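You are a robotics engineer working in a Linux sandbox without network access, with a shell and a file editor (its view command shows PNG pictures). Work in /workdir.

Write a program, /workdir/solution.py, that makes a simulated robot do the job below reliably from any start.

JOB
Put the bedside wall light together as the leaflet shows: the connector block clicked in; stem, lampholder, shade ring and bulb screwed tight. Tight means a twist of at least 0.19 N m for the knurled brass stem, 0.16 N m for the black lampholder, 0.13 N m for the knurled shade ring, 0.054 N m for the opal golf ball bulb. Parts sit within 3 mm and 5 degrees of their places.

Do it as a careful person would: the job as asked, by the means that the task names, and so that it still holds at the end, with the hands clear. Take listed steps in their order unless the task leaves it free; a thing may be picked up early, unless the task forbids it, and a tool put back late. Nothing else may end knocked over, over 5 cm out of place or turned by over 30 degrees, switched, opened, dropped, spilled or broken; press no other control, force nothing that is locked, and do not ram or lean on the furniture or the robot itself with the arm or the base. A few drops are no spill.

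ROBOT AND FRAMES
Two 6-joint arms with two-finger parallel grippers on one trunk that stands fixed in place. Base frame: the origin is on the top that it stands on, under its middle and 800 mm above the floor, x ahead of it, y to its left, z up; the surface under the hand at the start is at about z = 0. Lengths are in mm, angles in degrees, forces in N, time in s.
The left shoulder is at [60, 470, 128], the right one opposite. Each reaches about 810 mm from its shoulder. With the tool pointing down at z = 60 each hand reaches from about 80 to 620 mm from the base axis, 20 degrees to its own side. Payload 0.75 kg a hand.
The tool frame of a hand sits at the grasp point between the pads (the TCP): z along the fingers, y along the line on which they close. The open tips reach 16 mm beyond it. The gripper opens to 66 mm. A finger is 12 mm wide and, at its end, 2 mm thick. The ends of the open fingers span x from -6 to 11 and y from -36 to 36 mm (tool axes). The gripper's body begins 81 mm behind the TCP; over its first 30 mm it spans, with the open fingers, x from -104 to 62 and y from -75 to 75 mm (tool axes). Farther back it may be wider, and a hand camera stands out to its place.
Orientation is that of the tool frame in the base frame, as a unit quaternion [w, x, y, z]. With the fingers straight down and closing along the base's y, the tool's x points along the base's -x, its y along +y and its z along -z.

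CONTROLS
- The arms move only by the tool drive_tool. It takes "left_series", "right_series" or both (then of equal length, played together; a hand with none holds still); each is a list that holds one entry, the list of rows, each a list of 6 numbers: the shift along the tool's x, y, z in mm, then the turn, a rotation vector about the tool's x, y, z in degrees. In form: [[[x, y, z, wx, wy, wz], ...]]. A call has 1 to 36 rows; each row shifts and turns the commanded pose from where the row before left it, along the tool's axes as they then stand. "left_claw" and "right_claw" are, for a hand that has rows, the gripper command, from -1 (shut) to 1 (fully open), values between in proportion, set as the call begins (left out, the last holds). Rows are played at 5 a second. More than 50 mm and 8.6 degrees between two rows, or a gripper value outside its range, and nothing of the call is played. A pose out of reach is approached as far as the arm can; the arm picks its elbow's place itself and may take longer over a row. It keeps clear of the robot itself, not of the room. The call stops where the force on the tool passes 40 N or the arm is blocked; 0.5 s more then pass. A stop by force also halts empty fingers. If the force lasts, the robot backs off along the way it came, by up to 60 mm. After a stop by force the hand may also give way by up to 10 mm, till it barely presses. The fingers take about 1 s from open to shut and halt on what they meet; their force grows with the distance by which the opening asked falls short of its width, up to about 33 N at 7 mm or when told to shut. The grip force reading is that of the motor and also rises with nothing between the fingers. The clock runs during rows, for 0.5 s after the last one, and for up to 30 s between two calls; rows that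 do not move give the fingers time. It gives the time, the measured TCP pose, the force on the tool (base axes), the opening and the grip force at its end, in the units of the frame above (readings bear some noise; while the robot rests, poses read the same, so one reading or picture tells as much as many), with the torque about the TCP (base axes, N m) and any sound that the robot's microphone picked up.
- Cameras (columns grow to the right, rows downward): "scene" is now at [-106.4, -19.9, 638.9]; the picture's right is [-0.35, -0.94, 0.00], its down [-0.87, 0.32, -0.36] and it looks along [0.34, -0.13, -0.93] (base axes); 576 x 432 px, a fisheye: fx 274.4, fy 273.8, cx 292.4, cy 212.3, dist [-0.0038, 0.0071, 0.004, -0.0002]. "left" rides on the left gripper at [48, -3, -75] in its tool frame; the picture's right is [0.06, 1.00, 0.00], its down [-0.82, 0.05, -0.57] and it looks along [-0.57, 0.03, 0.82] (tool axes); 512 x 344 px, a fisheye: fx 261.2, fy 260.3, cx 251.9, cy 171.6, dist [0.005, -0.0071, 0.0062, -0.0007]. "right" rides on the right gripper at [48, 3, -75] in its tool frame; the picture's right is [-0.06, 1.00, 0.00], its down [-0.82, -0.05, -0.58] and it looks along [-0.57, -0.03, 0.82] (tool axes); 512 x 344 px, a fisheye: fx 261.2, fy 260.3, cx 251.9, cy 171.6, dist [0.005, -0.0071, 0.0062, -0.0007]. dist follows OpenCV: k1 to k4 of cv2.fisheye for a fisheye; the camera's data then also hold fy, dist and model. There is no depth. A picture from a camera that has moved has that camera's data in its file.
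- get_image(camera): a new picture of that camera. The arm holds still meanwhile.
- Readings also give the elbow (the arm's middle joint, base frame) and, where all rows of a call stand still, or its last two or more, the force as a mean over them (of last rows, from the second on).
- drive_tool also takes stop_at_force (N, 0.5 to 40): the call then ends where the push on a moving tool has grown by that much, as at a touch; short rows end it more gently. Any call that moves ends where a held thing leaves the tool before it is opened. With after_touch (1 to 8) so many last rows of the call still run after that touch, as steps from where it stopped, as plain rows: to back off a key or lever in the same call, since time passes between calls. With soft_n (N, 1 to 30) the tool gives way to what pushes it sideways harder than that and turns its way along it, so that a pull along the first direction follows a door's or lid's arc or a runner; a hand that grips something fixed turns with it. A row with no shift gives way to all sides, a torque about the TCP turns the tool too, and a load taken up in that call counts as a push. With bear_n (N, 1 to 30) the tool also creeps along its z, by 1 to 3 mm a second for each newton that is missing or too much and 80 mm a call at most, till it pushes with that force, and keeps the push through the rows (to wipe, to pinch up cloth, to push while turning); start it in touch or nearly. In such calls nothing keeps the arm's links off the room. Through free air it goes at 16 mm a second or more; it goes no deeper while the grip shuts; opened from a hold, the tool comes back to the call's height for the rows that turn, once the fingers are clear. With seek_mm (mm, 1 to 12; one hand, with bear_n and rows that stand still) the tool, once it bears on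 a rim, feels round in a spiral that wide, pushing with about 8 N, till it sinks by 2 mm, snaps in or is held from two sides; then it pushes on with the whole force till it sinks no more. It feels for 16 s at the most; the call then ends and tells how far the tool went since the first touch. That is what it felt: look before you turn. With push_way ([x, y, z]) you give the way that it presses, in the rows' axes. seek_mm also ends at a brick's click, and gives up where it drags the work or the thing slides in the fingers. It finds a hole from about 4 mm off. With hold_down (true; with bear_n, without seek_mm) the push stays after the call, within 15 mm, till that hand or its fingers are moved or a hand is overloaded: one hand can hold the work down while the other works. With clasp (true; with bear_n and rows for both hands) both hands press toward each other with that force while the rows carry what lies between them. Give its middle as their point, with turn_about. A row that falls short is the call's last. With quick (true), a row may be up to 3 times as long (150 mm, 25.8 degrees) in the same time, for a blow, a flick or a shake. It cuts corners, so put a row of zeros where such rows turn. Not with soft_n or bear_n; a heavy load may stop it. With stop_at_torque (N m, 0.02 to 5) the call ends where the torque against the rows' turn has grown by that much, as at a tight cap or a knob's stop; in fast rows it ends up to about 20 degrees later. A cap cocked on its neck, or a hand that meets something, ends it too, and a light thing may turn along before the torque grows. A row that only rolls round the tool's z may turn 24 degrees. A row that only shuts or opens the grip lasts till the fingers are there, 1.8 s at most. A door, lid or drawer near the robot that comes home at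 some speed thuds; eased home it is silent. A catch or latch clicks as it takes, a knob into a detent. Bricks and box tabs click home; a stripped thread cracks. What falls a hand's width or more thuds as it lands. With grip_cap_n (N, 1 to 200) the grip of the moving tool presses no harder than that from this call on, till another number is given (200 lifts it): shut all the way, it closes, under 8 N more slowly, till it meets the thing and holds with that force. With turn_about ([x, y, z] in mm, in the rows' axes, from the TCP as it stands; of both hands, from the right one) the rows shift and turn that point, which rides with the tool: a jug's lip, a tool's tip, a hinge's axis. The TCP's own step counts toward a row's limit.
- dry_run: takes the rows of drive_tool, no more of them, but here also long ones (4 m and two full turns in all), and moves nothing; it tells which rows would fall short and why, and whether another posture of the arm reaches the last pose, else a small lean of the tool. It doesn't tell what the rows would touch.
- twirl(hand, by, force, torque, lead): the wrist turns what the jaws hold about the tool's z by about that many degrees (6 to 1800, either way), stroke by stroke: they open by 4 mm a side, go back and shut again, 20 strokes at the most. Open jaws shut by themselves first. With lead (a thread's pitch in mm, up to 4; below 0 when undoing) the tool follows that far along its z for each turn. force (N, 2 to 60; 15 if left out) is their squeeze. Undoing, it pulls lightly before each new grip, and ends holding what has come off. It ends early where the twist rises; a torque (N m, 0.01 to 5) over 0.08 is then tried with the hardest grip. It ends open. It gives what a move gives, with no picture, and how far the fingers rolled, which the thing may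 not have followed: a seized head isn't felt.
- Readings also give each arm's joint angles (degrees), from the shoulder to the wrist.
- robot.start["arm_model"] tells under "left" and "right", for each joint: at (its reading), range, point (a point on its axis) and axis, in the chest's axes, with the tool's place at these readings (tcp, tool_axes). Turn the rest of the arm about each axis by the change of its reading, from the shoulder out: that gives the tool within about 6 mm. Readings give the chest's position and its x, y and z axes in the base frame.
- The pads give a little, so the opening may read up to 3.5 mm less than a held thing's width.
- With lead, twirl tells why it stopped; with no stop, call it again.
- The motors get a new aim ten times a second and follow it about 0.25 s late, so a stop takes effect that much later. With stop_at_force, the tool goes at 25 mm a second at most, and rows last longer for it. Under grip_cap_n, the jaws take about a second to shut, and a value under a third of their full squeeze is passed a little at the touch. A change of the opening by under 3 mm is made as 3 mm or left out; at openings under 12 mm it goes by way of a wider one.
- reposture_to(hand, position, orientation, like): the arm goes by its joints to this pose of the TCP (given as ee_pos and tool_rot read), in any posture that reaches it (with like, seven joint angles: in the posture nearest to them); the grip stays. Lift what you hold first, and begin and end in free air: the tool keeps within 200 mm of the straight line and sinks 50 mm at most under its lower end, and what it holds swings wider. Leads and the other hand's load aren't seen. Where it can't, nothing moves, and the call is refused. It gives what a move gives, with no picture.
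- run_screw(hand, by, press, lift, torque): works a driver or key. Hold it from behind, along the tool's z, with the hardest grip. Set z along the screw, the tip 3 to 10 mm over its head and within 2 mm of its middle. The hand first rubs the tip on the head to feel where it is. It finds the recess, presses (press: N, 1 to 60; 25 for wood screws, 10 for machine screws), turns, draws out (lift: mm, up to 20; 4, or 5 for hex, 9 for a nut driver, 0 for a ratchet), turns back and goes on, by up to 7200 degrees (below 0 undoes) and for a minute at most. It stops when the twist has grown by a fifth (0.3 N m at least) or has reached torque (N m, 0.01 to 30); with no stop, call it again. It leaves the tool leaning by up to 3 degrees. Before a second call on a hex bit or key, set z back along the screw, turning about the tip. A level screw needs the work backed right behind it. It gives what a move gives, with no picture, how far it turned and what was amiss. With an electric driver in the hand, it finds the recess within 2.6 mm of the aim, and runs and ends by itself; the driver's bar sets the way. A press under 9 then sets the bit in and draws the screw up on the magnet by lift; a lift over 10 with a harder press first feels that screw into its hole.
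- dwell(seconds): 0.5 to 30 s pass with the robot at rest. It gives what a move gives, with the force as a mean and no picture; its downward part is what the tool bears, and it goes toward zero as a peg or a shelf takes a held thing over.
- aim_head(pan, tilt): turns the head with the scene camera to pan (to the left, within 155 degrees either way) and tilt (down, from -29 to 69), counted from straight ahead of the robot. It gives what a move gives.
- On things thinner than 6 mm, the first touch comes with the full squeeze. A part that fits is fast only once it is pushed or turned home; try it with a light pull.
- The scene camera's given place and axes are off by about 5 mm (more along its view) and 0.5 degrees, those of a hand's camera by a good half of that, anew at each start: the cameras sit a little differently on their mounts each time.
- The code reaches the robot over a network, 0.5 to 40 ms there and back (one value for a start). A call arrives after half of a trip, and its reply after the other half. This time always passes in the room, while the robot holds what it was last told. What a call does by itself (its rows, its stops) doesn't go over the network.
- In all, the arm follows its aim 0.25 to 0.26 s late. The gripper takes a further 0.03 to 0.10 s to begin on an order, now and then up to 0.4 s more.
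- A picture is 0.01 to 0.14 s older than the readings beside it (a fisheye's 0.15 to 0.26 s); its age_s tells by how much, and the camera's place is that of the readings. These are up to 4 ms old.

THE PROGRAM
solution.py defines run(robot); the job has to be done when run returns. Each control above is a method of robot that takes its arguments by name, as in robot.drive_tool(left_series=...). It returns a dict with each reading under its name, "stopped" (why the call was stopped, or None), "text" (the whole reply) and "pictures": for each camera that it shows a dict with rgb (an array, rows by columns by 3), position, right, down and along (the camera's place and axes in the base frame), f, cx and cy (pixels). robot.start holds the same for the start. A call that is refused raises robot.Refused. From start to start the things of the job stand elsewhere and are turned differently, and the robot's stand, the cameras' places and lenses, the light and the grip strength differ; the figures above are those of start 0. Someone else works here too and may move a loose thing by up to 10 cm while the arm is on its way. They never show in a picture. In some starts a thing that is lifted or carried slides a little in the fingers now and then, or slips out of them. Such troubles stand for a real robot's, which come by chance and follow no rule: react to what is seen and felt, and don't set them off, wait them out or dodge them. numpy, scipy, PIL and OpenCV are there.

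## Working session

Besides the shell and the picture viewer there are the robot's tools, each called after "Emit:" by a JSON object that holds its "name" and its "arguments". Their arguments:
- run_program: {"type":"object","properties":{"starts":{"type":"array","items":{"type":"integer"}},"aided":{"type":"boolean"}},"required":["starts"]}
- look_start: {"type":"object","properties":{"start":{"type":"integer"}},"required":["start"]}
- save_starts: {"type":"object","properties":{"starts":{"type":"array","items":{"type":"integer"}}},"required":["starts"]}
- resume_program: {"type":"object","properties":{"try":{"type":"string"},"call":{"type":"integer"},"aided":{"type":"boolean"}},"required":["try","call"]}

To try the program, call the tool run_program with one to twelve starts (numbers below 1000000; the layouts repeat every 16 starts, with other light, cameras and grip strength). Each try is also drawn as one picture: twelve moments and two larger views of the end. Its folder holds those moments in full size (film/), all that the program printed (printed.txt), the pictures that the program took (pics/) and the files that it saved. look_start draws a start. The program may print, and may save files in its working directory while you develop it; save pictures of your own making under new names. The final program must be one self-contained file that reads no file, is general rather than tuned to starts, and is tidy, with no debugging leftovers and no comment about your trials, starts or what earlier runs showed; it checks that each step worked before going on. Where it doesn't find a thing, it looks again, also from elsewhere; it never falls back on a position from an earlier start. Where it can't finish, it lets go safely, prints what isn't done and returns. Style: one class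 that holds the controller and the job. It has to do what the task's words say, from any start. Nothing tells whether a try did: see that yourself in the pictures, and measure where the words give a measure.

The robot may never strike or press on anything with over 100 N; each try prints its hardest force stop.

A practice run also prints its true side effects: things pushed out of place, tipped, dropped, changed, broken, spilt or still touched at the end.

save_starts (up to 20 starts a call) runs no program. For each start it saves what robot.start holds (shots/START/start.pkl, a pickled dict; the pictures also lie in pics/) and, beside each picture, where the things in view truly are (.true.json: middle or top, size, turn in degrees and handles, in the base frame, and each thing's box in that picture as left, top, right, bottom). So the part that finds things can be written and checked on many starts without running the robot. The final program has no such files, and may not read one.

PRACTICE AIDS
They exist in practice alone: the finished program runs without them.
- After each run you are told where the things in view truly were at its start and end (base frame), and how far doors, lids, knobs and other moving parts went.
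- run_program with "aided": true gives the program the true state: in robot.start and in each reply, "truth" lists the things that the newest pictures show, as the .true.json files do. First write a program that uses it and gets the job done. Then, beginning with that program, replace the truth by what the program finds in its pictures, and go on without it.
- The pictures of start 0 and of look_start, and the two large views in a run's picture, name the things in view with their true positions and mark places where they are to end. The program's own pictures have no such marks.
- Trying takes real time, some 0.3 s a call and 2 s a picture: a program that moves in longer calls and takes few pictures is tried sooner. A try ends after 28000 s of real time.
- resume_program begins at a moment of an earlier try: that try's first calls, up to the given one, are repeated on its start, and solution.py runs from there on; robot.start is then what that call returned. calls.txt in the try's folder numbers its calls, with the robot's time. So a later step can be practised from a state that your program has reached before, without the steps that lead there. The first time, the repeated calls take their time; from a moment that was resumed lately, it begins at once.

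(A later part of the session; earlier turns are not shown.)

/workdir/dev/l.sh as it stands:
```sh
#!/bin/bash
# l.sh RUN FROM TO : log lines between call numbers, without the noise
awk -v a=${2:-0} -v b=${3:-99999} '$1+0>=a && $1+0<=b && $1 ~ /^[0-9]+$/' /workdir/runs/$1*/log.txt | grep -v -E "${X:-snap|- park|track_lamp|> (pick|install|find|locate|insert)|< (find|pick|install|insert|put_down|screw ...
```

```bash
cd /workdir && W=230 dev/l.sh 039_start114 105 260
```

```text
 106 213 == MARK inspect brass cover
 106 213 > inspect brass cover
 110 220 fit brass cover <[0.0 0.0 30.0] t0.0 h90> -> <[-1.0 1.0 30.8] t1.1 h90> 0.79 of 223
 110 220 fit brass cover <[0.0 0.0 34.2] t0.0 h90> -> <[-1.0 1.0 30.9] t1.1 h90> 0.79 of 223
 110 220 fit brass cover <[0.0 0.0 38.3] t0.0 h90> -> <[-1.5 0.7 31.5] t3.0 h90> 0.63 of 223
 110 220 fit brass cover <[0.0 0.0 42.5] t0.0 h90> -> <[1.4 -1.8 41.3] t0.9 h88> 0.14 of 226
 110 220 < inspect True brass cover: mine [-0.8 1.1 43.9] t1.1 ERR [0.2 0.1 0.9] t0 y90 
 110 220 > fit stem
 110 220 == MARK find stem
 116 235 < locate True stem: mine [-92.0 253.7 24.8] t89.6 ERR [0.0 -0.3 -0.2] t90 y-166 
 116 235 - choose_move move(stem left tilt 30 w 24 final False <[-64.8 257.6 24.6] t89.6 h-172> -> <[-105.0 100.0 12.0] t0.0 h-120>) 
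 119 247 - confirm (<[-65.7 258.7 24.5] t89.4 h-171>,1.2) [l [-134.6 248.4 54.6] t59 r-147 o66.0 F[-0.6 -1.5 3.1] tw-0.02] stem: mine [-92.9 254.5 24.8] t89.4 ERR [-0.9 0.5 -0.2] t90 y-166 
 121 249 - confirm (<[-66.5 256.5 25.0] t89.3 h-174>,1.4) [l [-116.6 250.8 43.5] t59 r-148 o66.0 F[-0.9 -2.1 3.2] tw0.02] stem: mine [-93.9 253.7 25.3] t89.3 ERR [-1.9 -0.3 0.3] t90 y-166 
 125 257 - shut [l [-97.9 254.0 32.8] t59 r-151 o23.8 F[-0.9 -5.8 0.2] tw-0.00] 
 127 259 - measure_held fit(0.85 of 67 x[3.4 0.3 1.7 -0.3 0.8 -0.1]) stem: mine [-94.9 256.0 51.1] t78.3 ERR [-2.9 0.0 -1.9] t90 y-80 grip <[-1.9 0.4 34.5] t160.7 h-1> 
 127 259 > put_down left <[-105.0 100.0 12.0] t0.0 h-120>
 130 268 - measure_held fit(0.85 of 67 x[-1.6 -0.3 0.0 0.0 -0.6 0.0]) stem: mine [-106.8 98.8 69.0] t0.3 ERR [1.2 1.8 3.0] t11 y-123 grip <[-3.7 0.1 34.4] t160.1 h-1> 
 130 268 - carry [l [-110.8 91.6 75.1] t20 r39 foot [-106.8 98.6 41.5] t0.3 o23.8 F[-2.3 9.8 -1.6] tw0.02] 
 132 270 - hover [l [-108.7 93.2 50.8] t20 r39 foot [-104.6 100.5 17.2] t0.2 o23.8 F[-2.8 3.0 2.2] tw0.03] 
 133 272 - lower <[-105.5 98.8 16.3] t0.6 h-120> [l [-109.8 91.9 50.0] t20 r38 foot [-105.5 98.8 16.3] t0.6 o23.8 F[0.9 -8.0 15.8] tw-0.04] 
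 137 279 == MARK find stem
 141 286 < locate True stem: mine [-109.0 93.6 39.6] t0.0 ERR [0.0 -1.4 -0.4] t0 y-123 
 141 286 - choose_move move(stem right tilt 0 w 24 final True <[-109.0 93.6 12.1] t0.0 h75> -> <[0.0 0.0 56.0] t0.0 h60>) 
 146 298 - confirm (<[-109.3 93.1 12.1] t0.4 h75>,0.4) [r [-108.8 94.2 89.4] t0 r1 o66.0 F[-2.7 -10.7 -2.3] tw-0.02] stem: mine [-109.3 93.4 39.6] t0.4 ERR [-0.3 -1.6 -0.4] t0 y-123 
 149 300 - confirm (<[-109.1 92.6 12.1] t0.2 h75>,0.7) [r [-110.1 93.2 68.5] t1 r1 o66.0 F[4.0 13.0 -0.5] tw-0.01] stem: mine [-109.1 92.7 39.6] t0.2 ERR [-0.1 -2.3 -0.4] t0 y-123 
 153 308 - shut [r [-109.1 92.0 44.2] t1 r1 o23.9 F[-0.6 -2.5 5.0] tw0.05] 
 155 310 - measure_held fit(0.33 of 56 x[1.9 0.0 1.4 -0.3 4.3 0.0]) stem: mine [-110.2 89.7 52.9] t5.1 ERR [-1.2 -2.3 11.9] t0 y-111 grip <[3.2 0.3 43.5] t175.8 h-180> 
 158 320 - measure_held fit(0.26 of 62 x[2.4 0.3 -3.4 0.1 -5.7 -0.0]) stem: mine [0.2 1.8 100.9] t5.8 ERR [5.2 3.8 3.9] t24 y36 grip <[2.9 0.6 50.2] t178.4 h-180> 
 158 320 - carry [r [-1.1 0.3 123.8] t4 r-165 foot [-2.0 0.1 73.5] t5.8 o23.5 F[3.2 7.9 -1.1] tw-0.05] 
 160 323 - hover [r [-3.2 -3.0 121.4] t2 r-164 foot [0.0 -0.1 71.3] t0.1 o23.5 F[-5.4 -7.3 -2.1] tw-0.02] 
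 161 324 - lower <[-0.1 0.5 66.2] t0.1 h-136> [r [-3.2 -2.5 116.3] t2 r-164 foot [-0.1 0.5 66.2] t0.1 o23.6 F[0.6 0.2 4.7] tw0.02] 
 162 326 - lower <[0.5 1.0 62.8] t0.4 h-136> [r [-2.7 -2.2 112.9] t2 r-164 foot [0.5 1.0 62.8] t0.4 o23.6 F[0.6 1.7 9.0] tw0.01] 
 163 328 - shut [r [-2.6 -2.0 112.9] t2 r-164 foot [0.7 1.1 62.8] t0.4 o24.0 F[-1.6 -2.2 4.3] tw-0.03] 
 163 328 > screw right stem
 167 332 fit stem <[0.5 1.0 62.8] t0.4 h-136> -> <[0.4 0.6 61.3] t0.9 h-136> 0.36 of 100
 170 338 - shut [r [1.5 1.7 97.6] t0 r-165 o22.4 F[-4.6 -4.8 -1.1] tw-0.02] 
 170 338 - regrip [r [1.5 1.7 97.6] t0 r-165 o22.4 F[-4.6 -4.8 -1.1] tw-0.02] stem: mine [0.4 0.8 90.3] t0.4 ERR [6.4 5.8 4.3] t32 y34 
 172 347 - stroke False [r [2.7 0.4 92.3] t0 r164 o22.2 F[-3.4 -6.2 -1.0] tw0.02] 
 176 354 fit stem <[0.0 0.0 61.5] t0.0 h0> -> <[0.1 -0.0 60.9] t0.2 h0> 0.04 of 102
 181 362 - shut [r [0.2 -0.1 95.6] t0 r-165 o0.0 F[-2.6 -3.7 0.0] tw0.01] 
 181 362 XX regrip it is no longer on its thread [r [0.2 -0.1 95.6] t0 r-165 o0.0 F[-2.6 -3.7 0.0] tw0.01]
 181 362 > recover move(stem right tilt 0 w 24 final True <[-109.0 93.6 12.1] t0.0 h75> -> <[0.0 0.0 56.0] t0.0 h60>)
 185 369 < recover 
 185 369 == MARK inspect stem
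 185 369 > inspect stem
 189 379 fit stem <[0.0 0.0 56.0] t0.0 h0> -> <[1.5 0.3 57.6] t1.4 h-0> 0.05 of 212
 189 379 fit stem <[0.0 0.0 59.8] t0.0 h0> -> <[5.0 -0.2 58.9] t5.8 h-0> 0.06 of 211
 189 379 fit stem <[0.0 0.0 63.7] t0.0 h0> -> <[-0.7 -1.7 64.2] t3.9 h-0> 0.07 of 215
 189 379 fit stem <[0.0 0.0 67.5] t0.0 h0> -> <[-0.9 3.0 65.3] t3.9 h0> 0.06 of 213
 189 379 < inspect False stem: mine [0.0 0.0 89.0] t0.0 ERR [-129.0 29.0 65.0] t91 y-66 
 189 379 == MARK find stem
 193 385 < locate False stem: mine [0.0 0.0 89.0] t0.0 ERR [-129.0 29.0 65.0] t91 y-66 
 199 402 < locate True stem: mine [130.0 -29.4 24.1] t92.5 ERR [1.0 -0.4 0.1] t91 y-66 
 199 402 - choose_move move(stem right tilt 104 w 24 final False <[104.8 -40.3 25.3] t92.5 h23> -> <[-105.0 -2.5 24.1] t90.0 h90>) 
 201 409 - confirm (<[103.9 -41.0 25.4] t92.5 h24>,1.0) [r [113.7 -37.0 78.0] t12 r28 o66.0 F[8.0 8.7 -1.2] tw0.01] stem: mine [129.1 -29.9 24.2] t92.5 ERR [0.1 -0.9 0.2] t91 y-66 
 204 412 - confirm (<[103.4 -41.2 25.4] t92.3 h24>,0.6) [r [116.4 -35.2 57.3] t12 r27 o66.0 F[4.4 3.9 0.5] tw-0.02] stem: mine [128.5 -30.1 24.3] t92.3 ERR [-0.5 -1.1 0.3] t91 y-66 
 212 423 - shut [r [120.9 -34.9 34.2] t13 r28 o23.8 F[3.5 3.0 0.1] tw-0.01] 
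 214 425 - measure_held fit(0.73 of 43 x[-0.1 -0.1 -0.0 -0.0 -0.8 -0.0]) stem: mine [128.7 -31.2 51.2] t92.0 ERR [-0.3 -1.2 -0.8] t90 y-65 grip <[20.1 0.0 4.8] t75.8 h180> 
 214 425 > put_down right <[-105.0 -2.5 24.1] t90.0 h90>
 216 431 - measure_held fit(0.96 of 43 x[-2.9 -0.4 0.7 -0.0 6.7 -0.1]) stem: mine [-105.0 26.8 55.4] t96.3 ERR [0.0 -2.2 1.4] t95 y0 grip <[20.2 -0.4 2.5] t69.1 h180> 
 216 431 - carry [r [-105.4 18.4 66.0] t15 r-23 foot [-104.7 -0.5 58.5] t96.3 o23.8 F[-0.2 1.0 2.7] tw0.01] 
 218 434 - hover [r [-104.6 14.6 38.7] t21 r-30 foot [-104.1 -3.4 29.2] t90.1 o23.8 F[-0.8 1.2 -4.9] tw0.04] 
 219 436 - lower <[-104.1 -1.3 25.7] t89.7 h90> [r [-104.5 16.6 35.3] t21 r-30 foot [-104.1 -1.3 25.7] t89.7 o23.8 F[0.8 -1.9 5.9] tw0.03] 
 223 442 == MARK find stem
 227 450 < locate True stem: mine [-102.5 28.8 24.2] t90.0 ERR [-0.5 -1.2 -0.8] t90 y0 
 227 450 - choose_move move(stem right tilt 60 w 24 final False <[-102.2 1.3 24.2] t90.0 h91> -> <[-105.0 25.0 12.0] t0.0 h30>) 
 229 459 - confirm (<[-102.1 0.8 24.2] t89.9 h90>,0.5) [r [-103.3 55.5 74.0] t30 r-16 o65.8 F[-4.6 -16.4 -1.8] tw0.05] stem: mine [-102.3 28.3 24.2] t89.9 ERR [-0.3 -1.7 -0.8] t90 y0 
 232 462 - confirm (<[-102.3 0.6 24.2] t89.8 h90>,0.3) [r [-102.3 43.4 52.7] t30 r-14 o65.8 F[2.4 8.3 -2.2] tw0.03] stem: mine [-102.4 28.1 24.3] t89.8 ERR [-0.4 -1.9 -0.7] t90 y0 
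 237 471 - shut [r [-101.2 30.9 32.6] t29 r-14 o24.0 F[3.8 12.9 0.0] tw-0.01] 
 239 473 - measure_held fit(0.62 of 58 x[-0.6 -0.1 -0.1 0.1 0.6 -0.2]) stem: mine [-101.1 28.4 50.9] t90.7 ERR [-1.1 -0.6 -1.1] t90 y1 grip <[21.9 -0.1 21.8] t118.9 h180> 
 239 473 > put_down right <[-105.0 25.0 12.0] t0.0 h30>
 242 482 - measure_held fit(0.66 of 57 x[1.2 0.3 -0.0 -0.0 0.3 0.1]) stem: mine [-107.6 25.3 70.0] t0.8 ERR [-0.6 0.3 -0.0] t1 y-36 grip <[23.1 0.2 21.6] t118.6 h-180> 
 242 482 - carry [r [-114.3 21.1 73.1] t61 r135 foot [-107.9 25.5 42.5] t0.8 o24.0 F[-0.2 1.1 1.8] tw-0.05] 
 244 484 - hover [r [-112.0 21.6 49.2] t61 r139 foot [-105.3 25.7 18.6] t0.1 o24.0 F[0.1 -6.5 2.1] tw-0.08] 
 245 486 - lower <[-105.4 25.2 12.3] t0.1 h30> [r [-112.2 21.1 42.9] t62 r141 foot [-105.4 25.2 12.3] t0.1 o24.0 F[-2.2 1.2 4.4] tw-0.06] 
 249 493 == MARK find stem
 253 501 < locate True stem: mine [-105.4 24.6 39.8] t0.0 ERR [-0.4 -0.4 -0.2] t0 y-36 
 253 501 - choose_move move(stem right tilt 0 w 24 final True <[-105.4 24.6 12.3] t0.0 h75> -> <[0.0 0.0 56.0] t0.0 h60>) 
 255 505 - confirm (<[-105.3 24.2 12.3] t0.6 h75>,0.5) [r [-106.1 25.2 94.1] t0 r-2 o66.0 F[-3.2 -9.6 -1.7] tw-0.03] stem: mine [-105.0 24.4 39.8] t0.6 ERR [-0.0 -0.6 -0.2] t0 y-36 
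 257 506 - confirm (<[-105.1 23.9 12.3] t0.2 h75>,0.4) [r [-103.9 25.0 71.2] t0 r-2 o66.0 F[-0.3 1.9 2.8] tw-0.01] stem: mine [-105.1 24.0 39.8] t0.2 ERR [-0.1 -1.0 -0.2] t0 y-36 
```

```bash
cd /workdir && cat src/n_look.py src/o_handle.py
```

```text
    # -------------------------------------------------------------- seeing

    def aim_head(self, pan, tilt):
        self.note(self.robot.aim_head(pan=pan, tilt=tilt))
        self.note(self.robot.dwell(seconds=.5))

    def overview(self):
        """A picture from the head, with the arms out of its way."""
        for arm in self.arms:
            self.park(arm)
        picture = develop(self.robot.get_image(camera='scene')['pictures']['scene'])
        picture.pose = self.arms[0].base @ picture.given
        for arm in self.arms:
            hide_balls(picture, arm_balls(arm, arm.q, hand_balls(66)))
        if self.scenery:
            view = inv(picture.pose)
            others = [(solids, view @ T) for solids, T in self.bodies()]
            fit = fit_edges([(picture, BENCH[:3], lambda x: view @ twist(x), others)],
                            (6, 6, 6, .5, .5, 1), (4, 3, 2, 2))
            picture.pose = inv(twist(fit.x)) @ picture.pose
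        return picture

    def snap(self, arm):
        """A picture from a hand, with the place that it was taken from."""
        picture = develop(self.robot.get_image(camera=arm.hand)['pictures'][arm.hand])
        picture.arm, picture.q = arm, backward(arm, picture.given @ inv(arm.mount))
        hide_fingers(picture, true_mount(arm), arm.opening)
        if arm.held:
            arm.held.pose = true_tool(arm, picture.q) @ arm.grip
        sight_lamp(arm, picture, self.landmarks, self.bodies() + [(FIXTURES, np.eye(4))])
        return picture

    def viewpoint(self, arm, point, distance, yaws=range(-180, 180, 30), tilts=(0, 15, 30, 45), unlike=(),
                  across=False, slope=None):
        """The handiest free posture in which the hand's camera sees the point past the fingers, or None.

        unlike holds the places of earlier views that this one is to differ from; across asks
        for a low view across the pattress, in which the lamp stands out against the mat; slope
        is the wanted angle between the view and the vertical.
        """
        toward = heading(apply(arm.base, arm.shoulder) - point)
        hand, bodies, choices = hand_balls(66), self.obstacles(arm), []
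        for yaw, tilt, lean in product(yaws, tilts, (0, -30, 30)):
            T = turn(z=toward + lean) @ turn(y=tilt) @ turn(z=yaw - toward - lean) @ pose(R=DOWN)
            T[:3, 3] = point - apply(T @ arm.mount, distance * unit((0, -.35, 1)))
            q, eye = motor_angles(arm, T), apply(T, arm.mount[:3, 3])
            if slack(arm, q) > 3:
                alike = sum(max(0, 45 - angle_between(eye - point, place - point)) for place in unlike)
                awkward = tilt / 12 + abs(q[5] - arm.q[5]) / 70 + abs(q[3]) / 40
                sideways = min(.8, abs(eye[0] - point[0]) / (eye[2] - point[2])) if across else -abs(lean) / 30
                steep = 0 if slope is None else abs(angle_between(eye - point, UP) - slope)
                choices.append((awkward + alike / 4 + steep / 3 - 10 * sideways, len(choices), q, eye))
        screens = [body for body in bodies if gap(np.r_[point, 0][None], [body]) > 18 and hasattr(body[0][0], 'edges')]
        for _, _, q, eye in sorted(choices):
            if self.clearance(arm, [q], bodies, hand) > 15 \
                    and in_sight(point[None] - eye, [(solids, shift(*-eye) @ T) for solids, T in screens])[0]:
                return q
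        return None

    def look_at(self, point, distance, arm=None, first=None, **options):
        """A picture of a point from the given arm, or else from the first or the nearest one that can take it."""
        nearest = sorted(self.arms, key=lambda a: (a is not first, np.linalg.norm(apply(a.base, a.shoulder) - point)
                                                   + 120 * a.parked))
        for scale, arm in product((1, 1.25, 1.6), [arm] if arm else nearest):
            q = self.viewpoint(arm, np.array(point, float), scale * distance, **options)
            if q is not None:
                self.travel(arm, q)
                return self.snap(arm)
        return None

    def find_bench(self):
        """Draws the arms in, and finds the pattress on its board with the head's camera."""
        for arm in self.arms:
            demand(self.follow(arm, [np.r_[arm.q[0], arm.home[1:5], arm.q[5]]], 1.3, opening=66), 'an arm is blocked')
        for pan, tilt in ((0, 60), (-25, 55), (25, 55), (0, 45)):
            self.aim_head(pan, tilt)
            bench = find_pattress(self.overview())
            if bench is not None:
                break
        demand(bench is not None, 'the pattress is nowhere to be seen')
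        for arm in self.arms:
            arm.base = inv(bench)
        self.scenery = KEEP_OUT + [(BENCH + FIXTURES, np.eye(4))]

    def learn_arms(self):
        """Looks at the pattress from several sides, which tells how each arm differs from its readings."""
        clips = {-1: [0], 1: [0]}
        for arm in self.arms[::-1]:
            views = [(0, (15, 30, 45)), (-70, (0, 10, 20, 35)), (70, (30, 40)), (140, (10, 25, 40)), (30, (45, 35)),
                     (90, (0, 10, 20, 35)), (-30, (40, 50)), (-110, (20, 35)), (110, (45, 55)), (50, (15, 25))]
            for yaw, tilts in views:
                picture = self.look_at((0, 0, PLATE_TOP), 190, arm, yaws=[-arm.side * yaw], tilts=tilts)
                for side in clips if picture and len(arm.sightings) > 1 else ():
                    clips[side] += clip_contrast(picture, side)
                if len(arm.sightings) >= 6:
                    break
            demand(len(arm.sightings) >= 4, f'the {arm.hand} hand can not make out the pattress')
        self.block.seat[1, 3] *= max(clips, key=lambda side: np.mean(clips[side]))
        self.landmarks = BENCH[1:]

    def track_lamp(self, arm):
        """Makes sure that the arm has seen the lamp since it was last touched."""
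        for count, yaws in enumerate((range(-180, 180, 30), (60, 90, 120), (-60, -90, -120), (-30, 0, 30))):
            if not arm.sighted and self.shade.fitted and count % 2 == 0:
                self.look_at((0, 0, 140), 140, arm, yaws=yaws, slope=25)
            if not arm.sighted:
                self.look_at((0, 55 * arm.side, 32), 170, arm, yaws=yaws, tilts=(15, 30, 45, 60))
            if arm.sighted:
                return
            loosen(arm, 2.5)
        raise RuntimeError('the pattress can not be made out')

    def touched(self):
        for arm in self.arms:
            if arm.sightings:
                loosen(arm, 1.5)

    def ground(self, x, y):
        """The height of what a thing at x, y would lie on."""
        if self.cover.fitted and abs(x) < 28 and abs(y) < 60:
            return COVER_TOP
        return PLATE_TOP if abs(x) < 42 and abs(y) < 77 else MAT_TOP * on_board(x, y)

    def contrast(self, part, T):
        """How much of its usual outline a part shows at T: brass shows less on brass."""
        return .72 if part.colour is BRASSY and self.ground(*apply(T, part.middle)[:2]) == COVER_TOP else 1.

    def search(self, picture, part, near=None, settled=None):
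        """Where a picture seems to show a part; settled are the parts whose poses are to be trusted."""
        settled = [p for p in (self.parts if settled is None else settled) if p is not part and p.pose is not None]
        known = [NIPPLE.skin(1.5)] + [apply(p.pose, p.skin) for p in settled if p.colour is part.colour]
        others = [(p.solids, p.pose) for p in settled] + [([PATTRESS], np.eye(4))]
        return [fit for fit in search(picture, part, np.vstack(known), others, self.ground, near)
                if gap(move_balls(fit.pose, part.balls), TOOLS) > (-20 if part.ball else -8)]

    def survey(self):
        """Looks where the loose parts lie; one that doesn't show keeps the place where it was last seen."""
        picture, settled = self.overview(), [part for part in self.parts if part.fitted]
        for large in (True, False):
            loose = [part for part in self.parts if not part.fitted and (part.radius > 50) == large]
            finds = [(fit, part) for part in loose for fit in self.search(picture, part, settled=settled)]
            for part in loose:
                part.leads = []
            for fit, part in sorted(finds, key=lambda find: -find[0].score):
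                middle = apply(fit.pose, part.middle)
                if fit.score > .35 and all(np.linalg.norm(middle - apply(p.pose, p.middle)) > 22 for p in settled):
                    part.leads.append(middle)
                    if len(part.leads) == 1 and fit.score > .56:
                        part.pose = fit.pose
                        settled.append(part)

    def screens(self, part):
        return self.bodies(part) + [([PATTRESS], np.eye(4))]

    def fit_part(self, part, pictures, T, spread, reaches=(5, 3, 2, 2)):
        return fit_part(part, pictures, T, spread, self.screens(part), reaches)

    def guesses(self, picture, part, near):
        """Poses near a point in which the picture seems to show the part, the one last known among them."""
        guesses = [fit.pose for fit in self.search(picture, part, near)[:2] if fit.score > .45]
        if part.pose is not None and np.linalg.norm(apply(part.pose, part.middle) - near) < 20:
            fit = max((self.fit_part(part, [picture], part.pose, LOOSELY, reaches)
                       for reaches in ((5, 3, 2, 2), (12, 8, 5, 3, 2, 2))), key=lambda f: f.merit)
            if fit.share > .5 * self.contrast(part, fit.pose):
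                guesses.append(fit.pose)
        return guesses

    def locate(self, part, near):
        """Looks for a part near a point from two sides, and measures its pose; tells whether it is there."""
        eyes, pictures, blanks = [], [], 0
        for _ in range(5):
            picture = self.look_at(near, 125 + part.radius, unlike=eyes[-2:], first=part.taker)
            guesses = self.guesses(picture, part, near) if picture else []
            blanks += not guesses
            if not picture or blanks == 2:
                break
            eyes.append(picture.pose[:3, 3])
            if not guesses:
                continue
            pictures, near = pictures[-1:] + [picture], apply(guesses[0], part.middle)
            fit = max((self.fit_part(part, pictures, T, LOOSELY) for T in guesses), key=lambda f: f.merit)
            fit = self.steadied(part, pictures, reaimed(part, pictures, fit, self.screens(part), 180))
            coloured = any(has_colour(picture, part, fit.pose, self.screens(part)) for picture in pictures)
            if coloured and fit.share > .55 * self.contrast(part, fit.pose) and fit.support > 12 * len(pictures):
                part.pose, near = squared(part, fit.pose), apply(fit.pose, part.middle)
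                if len(pictures) == 2:
                    self.measure_neighbours(part, pictures)
                    return True
        return False

    def steadied(self, part, pictures, fit):
        """The fit, or that of the part stood level on a face, where that is about as good."""
        up, middle = fit.pose[2, :3], apply(fit.pose, part.middle)
        face = max([sign * axis for sign in (1, -1) for axis in np.eye(3)[2 * part.round:]], key=up.dot)
        T = nudged(fit.pose, middle, np.r_[0, 0, 0, rot_vector(swing(fit.pose[:3, :3] @ face, UP))])
        drop = underside(part, T) - self.ground(*middle[:2])
        if angle_between(up, face) > 15 or abs(drop) > 4:
            return fit
        level = self.fit_part(part, pictures, shift(z=-drop) @ T, (3, 3, .4, .01, .01, 5), (3, 2, 2))
        return level if level.share > fit.share - .05 else fit

    def measure_neighbours(self, part, pictures):
        for other in self.parts:
            if other is not part and not other.fitted and other.pose is not None \
                    and np.linalg.norm(other.pose[:3, 3] - part.pose[:3, 3]) < part.radius + other.radius + 50:
                fit = self.fit_part(other, pictures, other.pose, (4, 4, 2, 3, 3, 8), (6, 4, 3, 2))
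                if fit.share > .55 and fit.support > 25:
                    other.pose = fit.pose

    def find(self, part):
        """Finds a part: where it was left, else where the head sees it, else by going over the bench."""
        if part.leads is None and self.locate(part, apply(part.pose, part.middle)):
            return
        self.survey()
        places = part.leads[:3] + ([] if part.pose is None else [apply(part.pose, part.middle)])
        for i, near in enumerate(places):
            if all(np.linalg.norm(near - earlier) > 40 for earlier in places[:i]) and self.locate(part, near):
                return
        part.pose = None
        if self.inspect(part) or part.pose is not None and self.locate(part, apply(part.pose, part.middle)):
            return
        part.pose = None
        for y, x in product((-470, -320, -160, 0, 160, 310), (70, -90)):
            picture = self.look_at((x, y, 20), 250)
            for fit in self.search(picture, part)[:2] if picture else ():
                if fit.score > .5 and self.locate(part, apply(fit.pose, part.middle)):
                    return
        raise RuntimeError('it is nowhere to be seen')

    def look_on(self, arm):
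        """A picture of what one hand holds from the other hand, which stays where it is if it is out already."""
        part, other = arm.held, self.other(arm)
        picture = self.snap(other) if not other.parked else \
            self.look_at(part.pose[:3, 3], 125 + part.radius, other, tilts=(20, 35, 50, 65), slope=part.watched)
        demand(picture, 'the other hand can not watch it')
        hide_fingers(picture, inv(self.tool(arm)) @ picture.pose, arm.opening, 4)
        return picture

    def measure_held(self, arm, watched=False):
        """Finds how the held part sits in the fingers; the shade, which they show edge-on, only when watched."""
        part = arm.held
        part.pose = self.tool(arm) @ arm.grip
        pictures = ([] if part is self.shade else [self.snap(arm)]) + ([self.look_on(arm)] if watched else [])
        if pictures:
            view = inv(self.tool(arm))
            fit = fit_held(part, [altered(picture, pose=view @ picture.pose) for picture in pictures], arm.grip,
                           [(solids, view @ T) for solids, T in self.bodies(part)])
            demand(fit.share > .25 or fit.count < 12, 'it has slid in the fingers')
            swung = angle_between(fit.pose[:3, 2], arm.grip[:3, 2])
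            part.pose, arm.grip = inv(view) @ fit.pose, fit.pose
            demand(swung < 28, 'it has swung round in the fingers')

    # ------------------------------------------------------------ planning

    def best_spin(self, move, T, rise):
        """How awkward it is at best to have the hand on the part at T, and the part's pose spun to suit."""
        arm, part, choices, best = move.arm, move.part, [], (np.inf, None)
        for spin in part.spins:
            tool, path = T @ spin @ move.hold.tool, []
            steps = (tool, tool @ shift(z=-BACK), shift(z=rise) @ tool, tool @ shift(z=-BACK / 2))
            askew = abs(abs(tool[2, 1]) - move.hold.slant)
            for step in steps if tool[2, 2] < .1 and askew < .6 else ():
                q = motor_angles(arm, step)
                if slack(arm, q) < 1 or abs(q[3]) > 100 or abs(q[5]) > 165 or path and np.abs(q - path[0]).max() > 40:
                    break
                path.append(q)
            if len(path) == len(steps):
                cramped = max(0, 15 - min(slack(arm, q) for q in path))
                cost = cramped / 4 + abs(path[0][3]) / 45 + abs(path[0][5]) / 120 + 6 * askew
                choices.append((cost, len(choices), path, T @ spin))
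        hand, bodies = hand_balls(move.opening), self.obstacles(arm, part)
        tips = np.r_[np.linalg.norm(hand[:, :3], axis=1) < move.opening / 2 + 18, np.zeros(10, bool)]
        for cost, _, path, spun in sorted(choices):
            if cost < best[0]:
                balls = np.array([arm_balls(arm, q, hand) for q in path])
                near, far = gap(np.vstack(balls[:, tips]), bodies, 8), gap(np.vstack(balls[:, ~tips]), bodies, 20)
                if near > 1 and far > 3:
                    best = min(best, (cost + (8 - near) / 4 + (20 - far) / 6, spun), key=lambda b: b[0])
        return best

    def moves(self, part, holds, gape=GAPE):
        """The ways to take a part; a hand or a hold that has failed on it costs more."""
        return [Record(arm=arm, part=part, hold=hold, opening=min(hold.width + gape, 66), poses=[],
                       cost=hold.cost + sum(2 + 2 * (move.hold is hold) for move in part.failures if move.arm is arm))
                for hold, arm in product(holds, self.arms)]

    def narrow(self, moves, T, rise=LIFT):
        """Those of the moves, best first, whose hold also serves with the part at T."""
        kept = []
        for move in moves:
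            cost, spun = self.best_spin(move, T, rise)
            if spun is not None:
                kept.append(altered(move, cost=move.cost + cost, poses=move.poses + [spun]))
        return sorted(kept, key=lambda move: move.cost)

    def free_places(self, part, rest):
        """Other poses on the board with room round them, the nearest to the lamp's near side first."""
        bodies, here = self.bodies(part) + [(BENCH[1:] + FIXTURES, np.eye(4))], apply(part.pose, part.middle)
        places = sorted(product((-105, -85, -50, 0, 50, 90), range(-300, 301, 25)),
                        key=lambda p: np.hypot(p[0] + 105, .6 * (p[1] - self.arms[0].base[1, 3])))
        for (x, y), yaw in product(places, (90, 0, 180, 270) if any(rest) else (90,)):
            T = resting(part, rest, yaw, x, y, MAT_TOP)
            balls = move_balls(T, part.balls)
            changed = abs(tilt_of(T) - tilt_of(part.pose)) > 45 or np.hypot(*(here[:2] - (x, y))) > 50
            if changed and on_board(*balls[:, :2].T, 12).all() and gap(balls, bodies) > 20:
                yield T

    def choose_transfer(self, part, fitters=()):
        """A move that puts a part down elsewhere, as nearly ready for one of the fitters as can be; or None."""
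        def serves(move, rest):
            return min(turn(*rest)[2] @ spin @ move.hold.tool[:, 2] for spin in part.spins) < -.3

        rests, holds = part.rests + part.odd, sorted(part.holds + part.spare, key=lambda hold: hold.cost)
        takers = [self.narrow(self.moves(part, holds, gape), part.pose) for gape in (GAPE, GAPE / 2)]
        for (rank, rest), moves in product(enumerate(rests), takers):
            righters = [move for move in self.moves(part, holds)
                        if serves(move, rest) and any(serves(move, better) for better in rests[:rank])]
            then, found = righters[:12] if rank and fitters else fitters, []
            moves = [move for move in moves if serves(move, rest)][:8]
            for T in islice(self.free_places(part, rest), 60 if moves else 0):
                later = self.narrow(then, T)
                found += [altered(move, cost=move.cost + sum(after.cost for after in later[:1]))
                          for move in (self.narrow(moves, T)[:1] if later or not then else ())]
                if len(found) >= 6:
                    break
            if found:
                move = min(found, key=lambda move: move.cost)
                return altered(move, start=move.poses[0], end=move.poses[1], final=False)
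        return None

    def make_room(self, part):
        """A move that takes the nearest loose part away from one that no hand can get at."""
        balls = move_balls(part.pose, part.balls)
        loose = [other for other in self.parts if other is not part and not other.fitted and other.pose is not None]
        rooms = [gap(balls, [(other.solids, other.pose)], 50) for other in loose]
        for room, other in sorted(zip(rooms, loose), key=lambda pair: pair[0]):
            move = room < 50 and self.locate(other, apply(other.pose, other.middle)) and self.choose_transfer(other)
            if move:
                return move
        raise RuntimeError('no hand can take it from where it lies')

    def choose_move(self, part):
        """The next move for a part: onto the lamp, or else one that leads up to that."""
        fitters = self.narrow(self.moves(part, part.holds), part.seat, part.above)
        demand(fitters, 'no hand can bring it to its seat')
        direct = self.narrow(fitters, part.pose)
        transfer = (not direct or len(part.failures) > 2) and self.choose_transfer(part, fitters[:4])
        if direct and not transfer:
            return altered(direct[0], start=direct[0].poses[1], end=direct[0].poses[0], final=True)
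        return transfer or self.make_room(part)

    # ------------------------------------------------------------ handling

    def holding(self, arm):
        return -5.5 < arm.opening - arm.width < 2 and arm.opening > .8

    def check_hold(self, arm, moved=True):
        if not self.holding(arm):
            arm.held = None
            raise RuntimeError('it slipped out of the fingers')
        demand(moved, 'the hand met something')

    def confirm(self, arm, part, start):
        """Checks from close by that the part still lies at start, and gives that pose more exactly."""
        fit = self.fit_part(part, [self.snap(arm)], start, (3, 3, .2, .7, .7, 4), (6, 4, 3, 2))
        moved, part.taker = np.linalg.norm(fit.x[:3]), arm
        shows = fit.share > .4 * self.contrast(part, start) or fit.count < 15
        demand(shows and moved < 6 and abs(fit.x[5]) < 8, 'it has been moved')
        part.pose, part.taker = fit.pose, None
        return fit.pose, moved

    def approach(self, move):
        """Brings the hand to just before the part, as wide open as there is room for; gives the part's pose."""
        arm, part, hold, start = move.arm, move.part, move.hold, move.start
        before = hold.tool @ shift(z=-min(24, np.ptp(apply(inv(hold.tool), part.skin)[:, 2])))
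        path = [motor_angles(arm, start @ T) for T in (hold.tool @ shift(z=-BACK), before)]
        for opening in np.linspace(66, move.opening, 4):
            if self.clearance(arm, path, self.obstacles(arm, part), hand_balls(opening)) > 8:
                break
        if abs(opening - arm.opening) > 3:
            self.spread(arm, opening)
        self.travel(arm, path[0])
        start, _ = self.confirm(arm, part, start)
        for _ in range(4):
            self.settle(arm, start @ before, 1.2)
            start, moved = self.confirm(arm, part, start)
            if moved < 1.5:
                return start
        raise RuntimeError('it does not lie still')

    def pick(self, move):
        """Takes the part, lifts it, and measures how it sits in the fingers."""
        arm, part, hold, start = move.arm, move.part, move.hold, self.approach(move)
        tool = start @ hold.tool
        if move.opening < arm.opening - 3:
            self.spread(arm, move.opening)
        for goal, within in ((shift(z=.7) @ tool, 6), (tool, 3)):
            demand(self.slide(arm, goal, .15), 'the fingers met something')
            miss = apply(inv(tool), self.tool(arm)[:3, 3])
            demand(miss[2] > -within and np.linalg.norm(miss) < 8, 'the fingers met something')
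        self.settle(arm, tool, .9, 4)
        self.shut(arm, part.squeeze)
        arm.width = hold.width
        demand(self.holding(arm), 'the fingers missed it')
        arm.held, arm.grip = part, inv(self.tool(arm)) @ start
        arm.grip = shift(y=-apply(arm.grip, inv(start)[:3] @ np.r_[tool[:3, 3], 1])[1]) @ arm.grip
        rise = max(LIFT, part.seat[2, 3] + part.above - start[2, 3]) if self.on_lamp(part) else LIFT
        self.check_hold(arm, self.slide(arm, shift(z=rise) @ self.tool(arm), .25))
        self.measure_held(arm)

    def carry(self, arm, T):
        """Brings the held part near a pose, and measures it there."""
        goal = motor_angles(arm, T @ inv(arm.grip))
        demand(slack(arm, goal) > -2, 'it sits badly in the fingers')
        self.park(self.other(arm))
        self.check_hold(arm, self.follow(arm, self.route(arm, goal), .8))
        self.measure_held(arm)

    def hover(self, arm, T, within=.8):
        """Brings the held part's foot exactly to a pose."""
        self.settle(arm, T @ inv(arm.grip), within, 5, arm.grip[:3, 3])
        self.check_hold(arm)

    def lower(self, arm, T):
        """Lowers the held part toward a pose, and gives the pose that it gets to."""
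        self.check_hold(arm, self.slide(arm, T @ inv(arm.grip), .1, free=False, still=2))
        arm.held.pose = self.tool(arm) @ arm.grip
        return arm.held.pose

    def release(self, arm, gape=GAPE):
        """Stops pressing, and opens the fingers."""
        self.follow(arm, [arm.q], free=False)
        self.spread(arm, min(arm.width + gape, 66))
        arm.held = None

    def withdraw(self, arm):
        """Draws the empty hand back along its fingers, or else upward."""
        for goal in (self.tool(arm) @ shift(z=-BACK), shift(z=BACK) @ self.tool(arm)):
            if slack(arm, motor_angles(arm, goal)) > -4:
                self.slide(arm, goal)
                break
        self.spread(arm, 66)

    def put_down(self, arm, T):
        part = arm.held
        self.carry(arm, shift(z=LIFT) @ T)
        self.hover(arm, shift(z=6) @ T, 1.5)
        self.lower(arm, shift(z=-1.5) @ T)
        self.release(arm)
        self.withdraw(arm)
        part.pose, part.leads = pose(np.r_[part.pose[:2, 3], T[2, 3]], T[:3, :3]), None

    def put_back(self, move):
        """Puts the held part down where it was taken, as it now sits in the fingers."""
        part, T = move.part, move.start @ move.hold.tool @ move.arm.grip
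        floor = max(underside(part, move.start), self.ground(*apply(T, part.middle)[:2]))
        self.put_down(move.arm, shift(z=floor - underside(part, T)) @ T)
```

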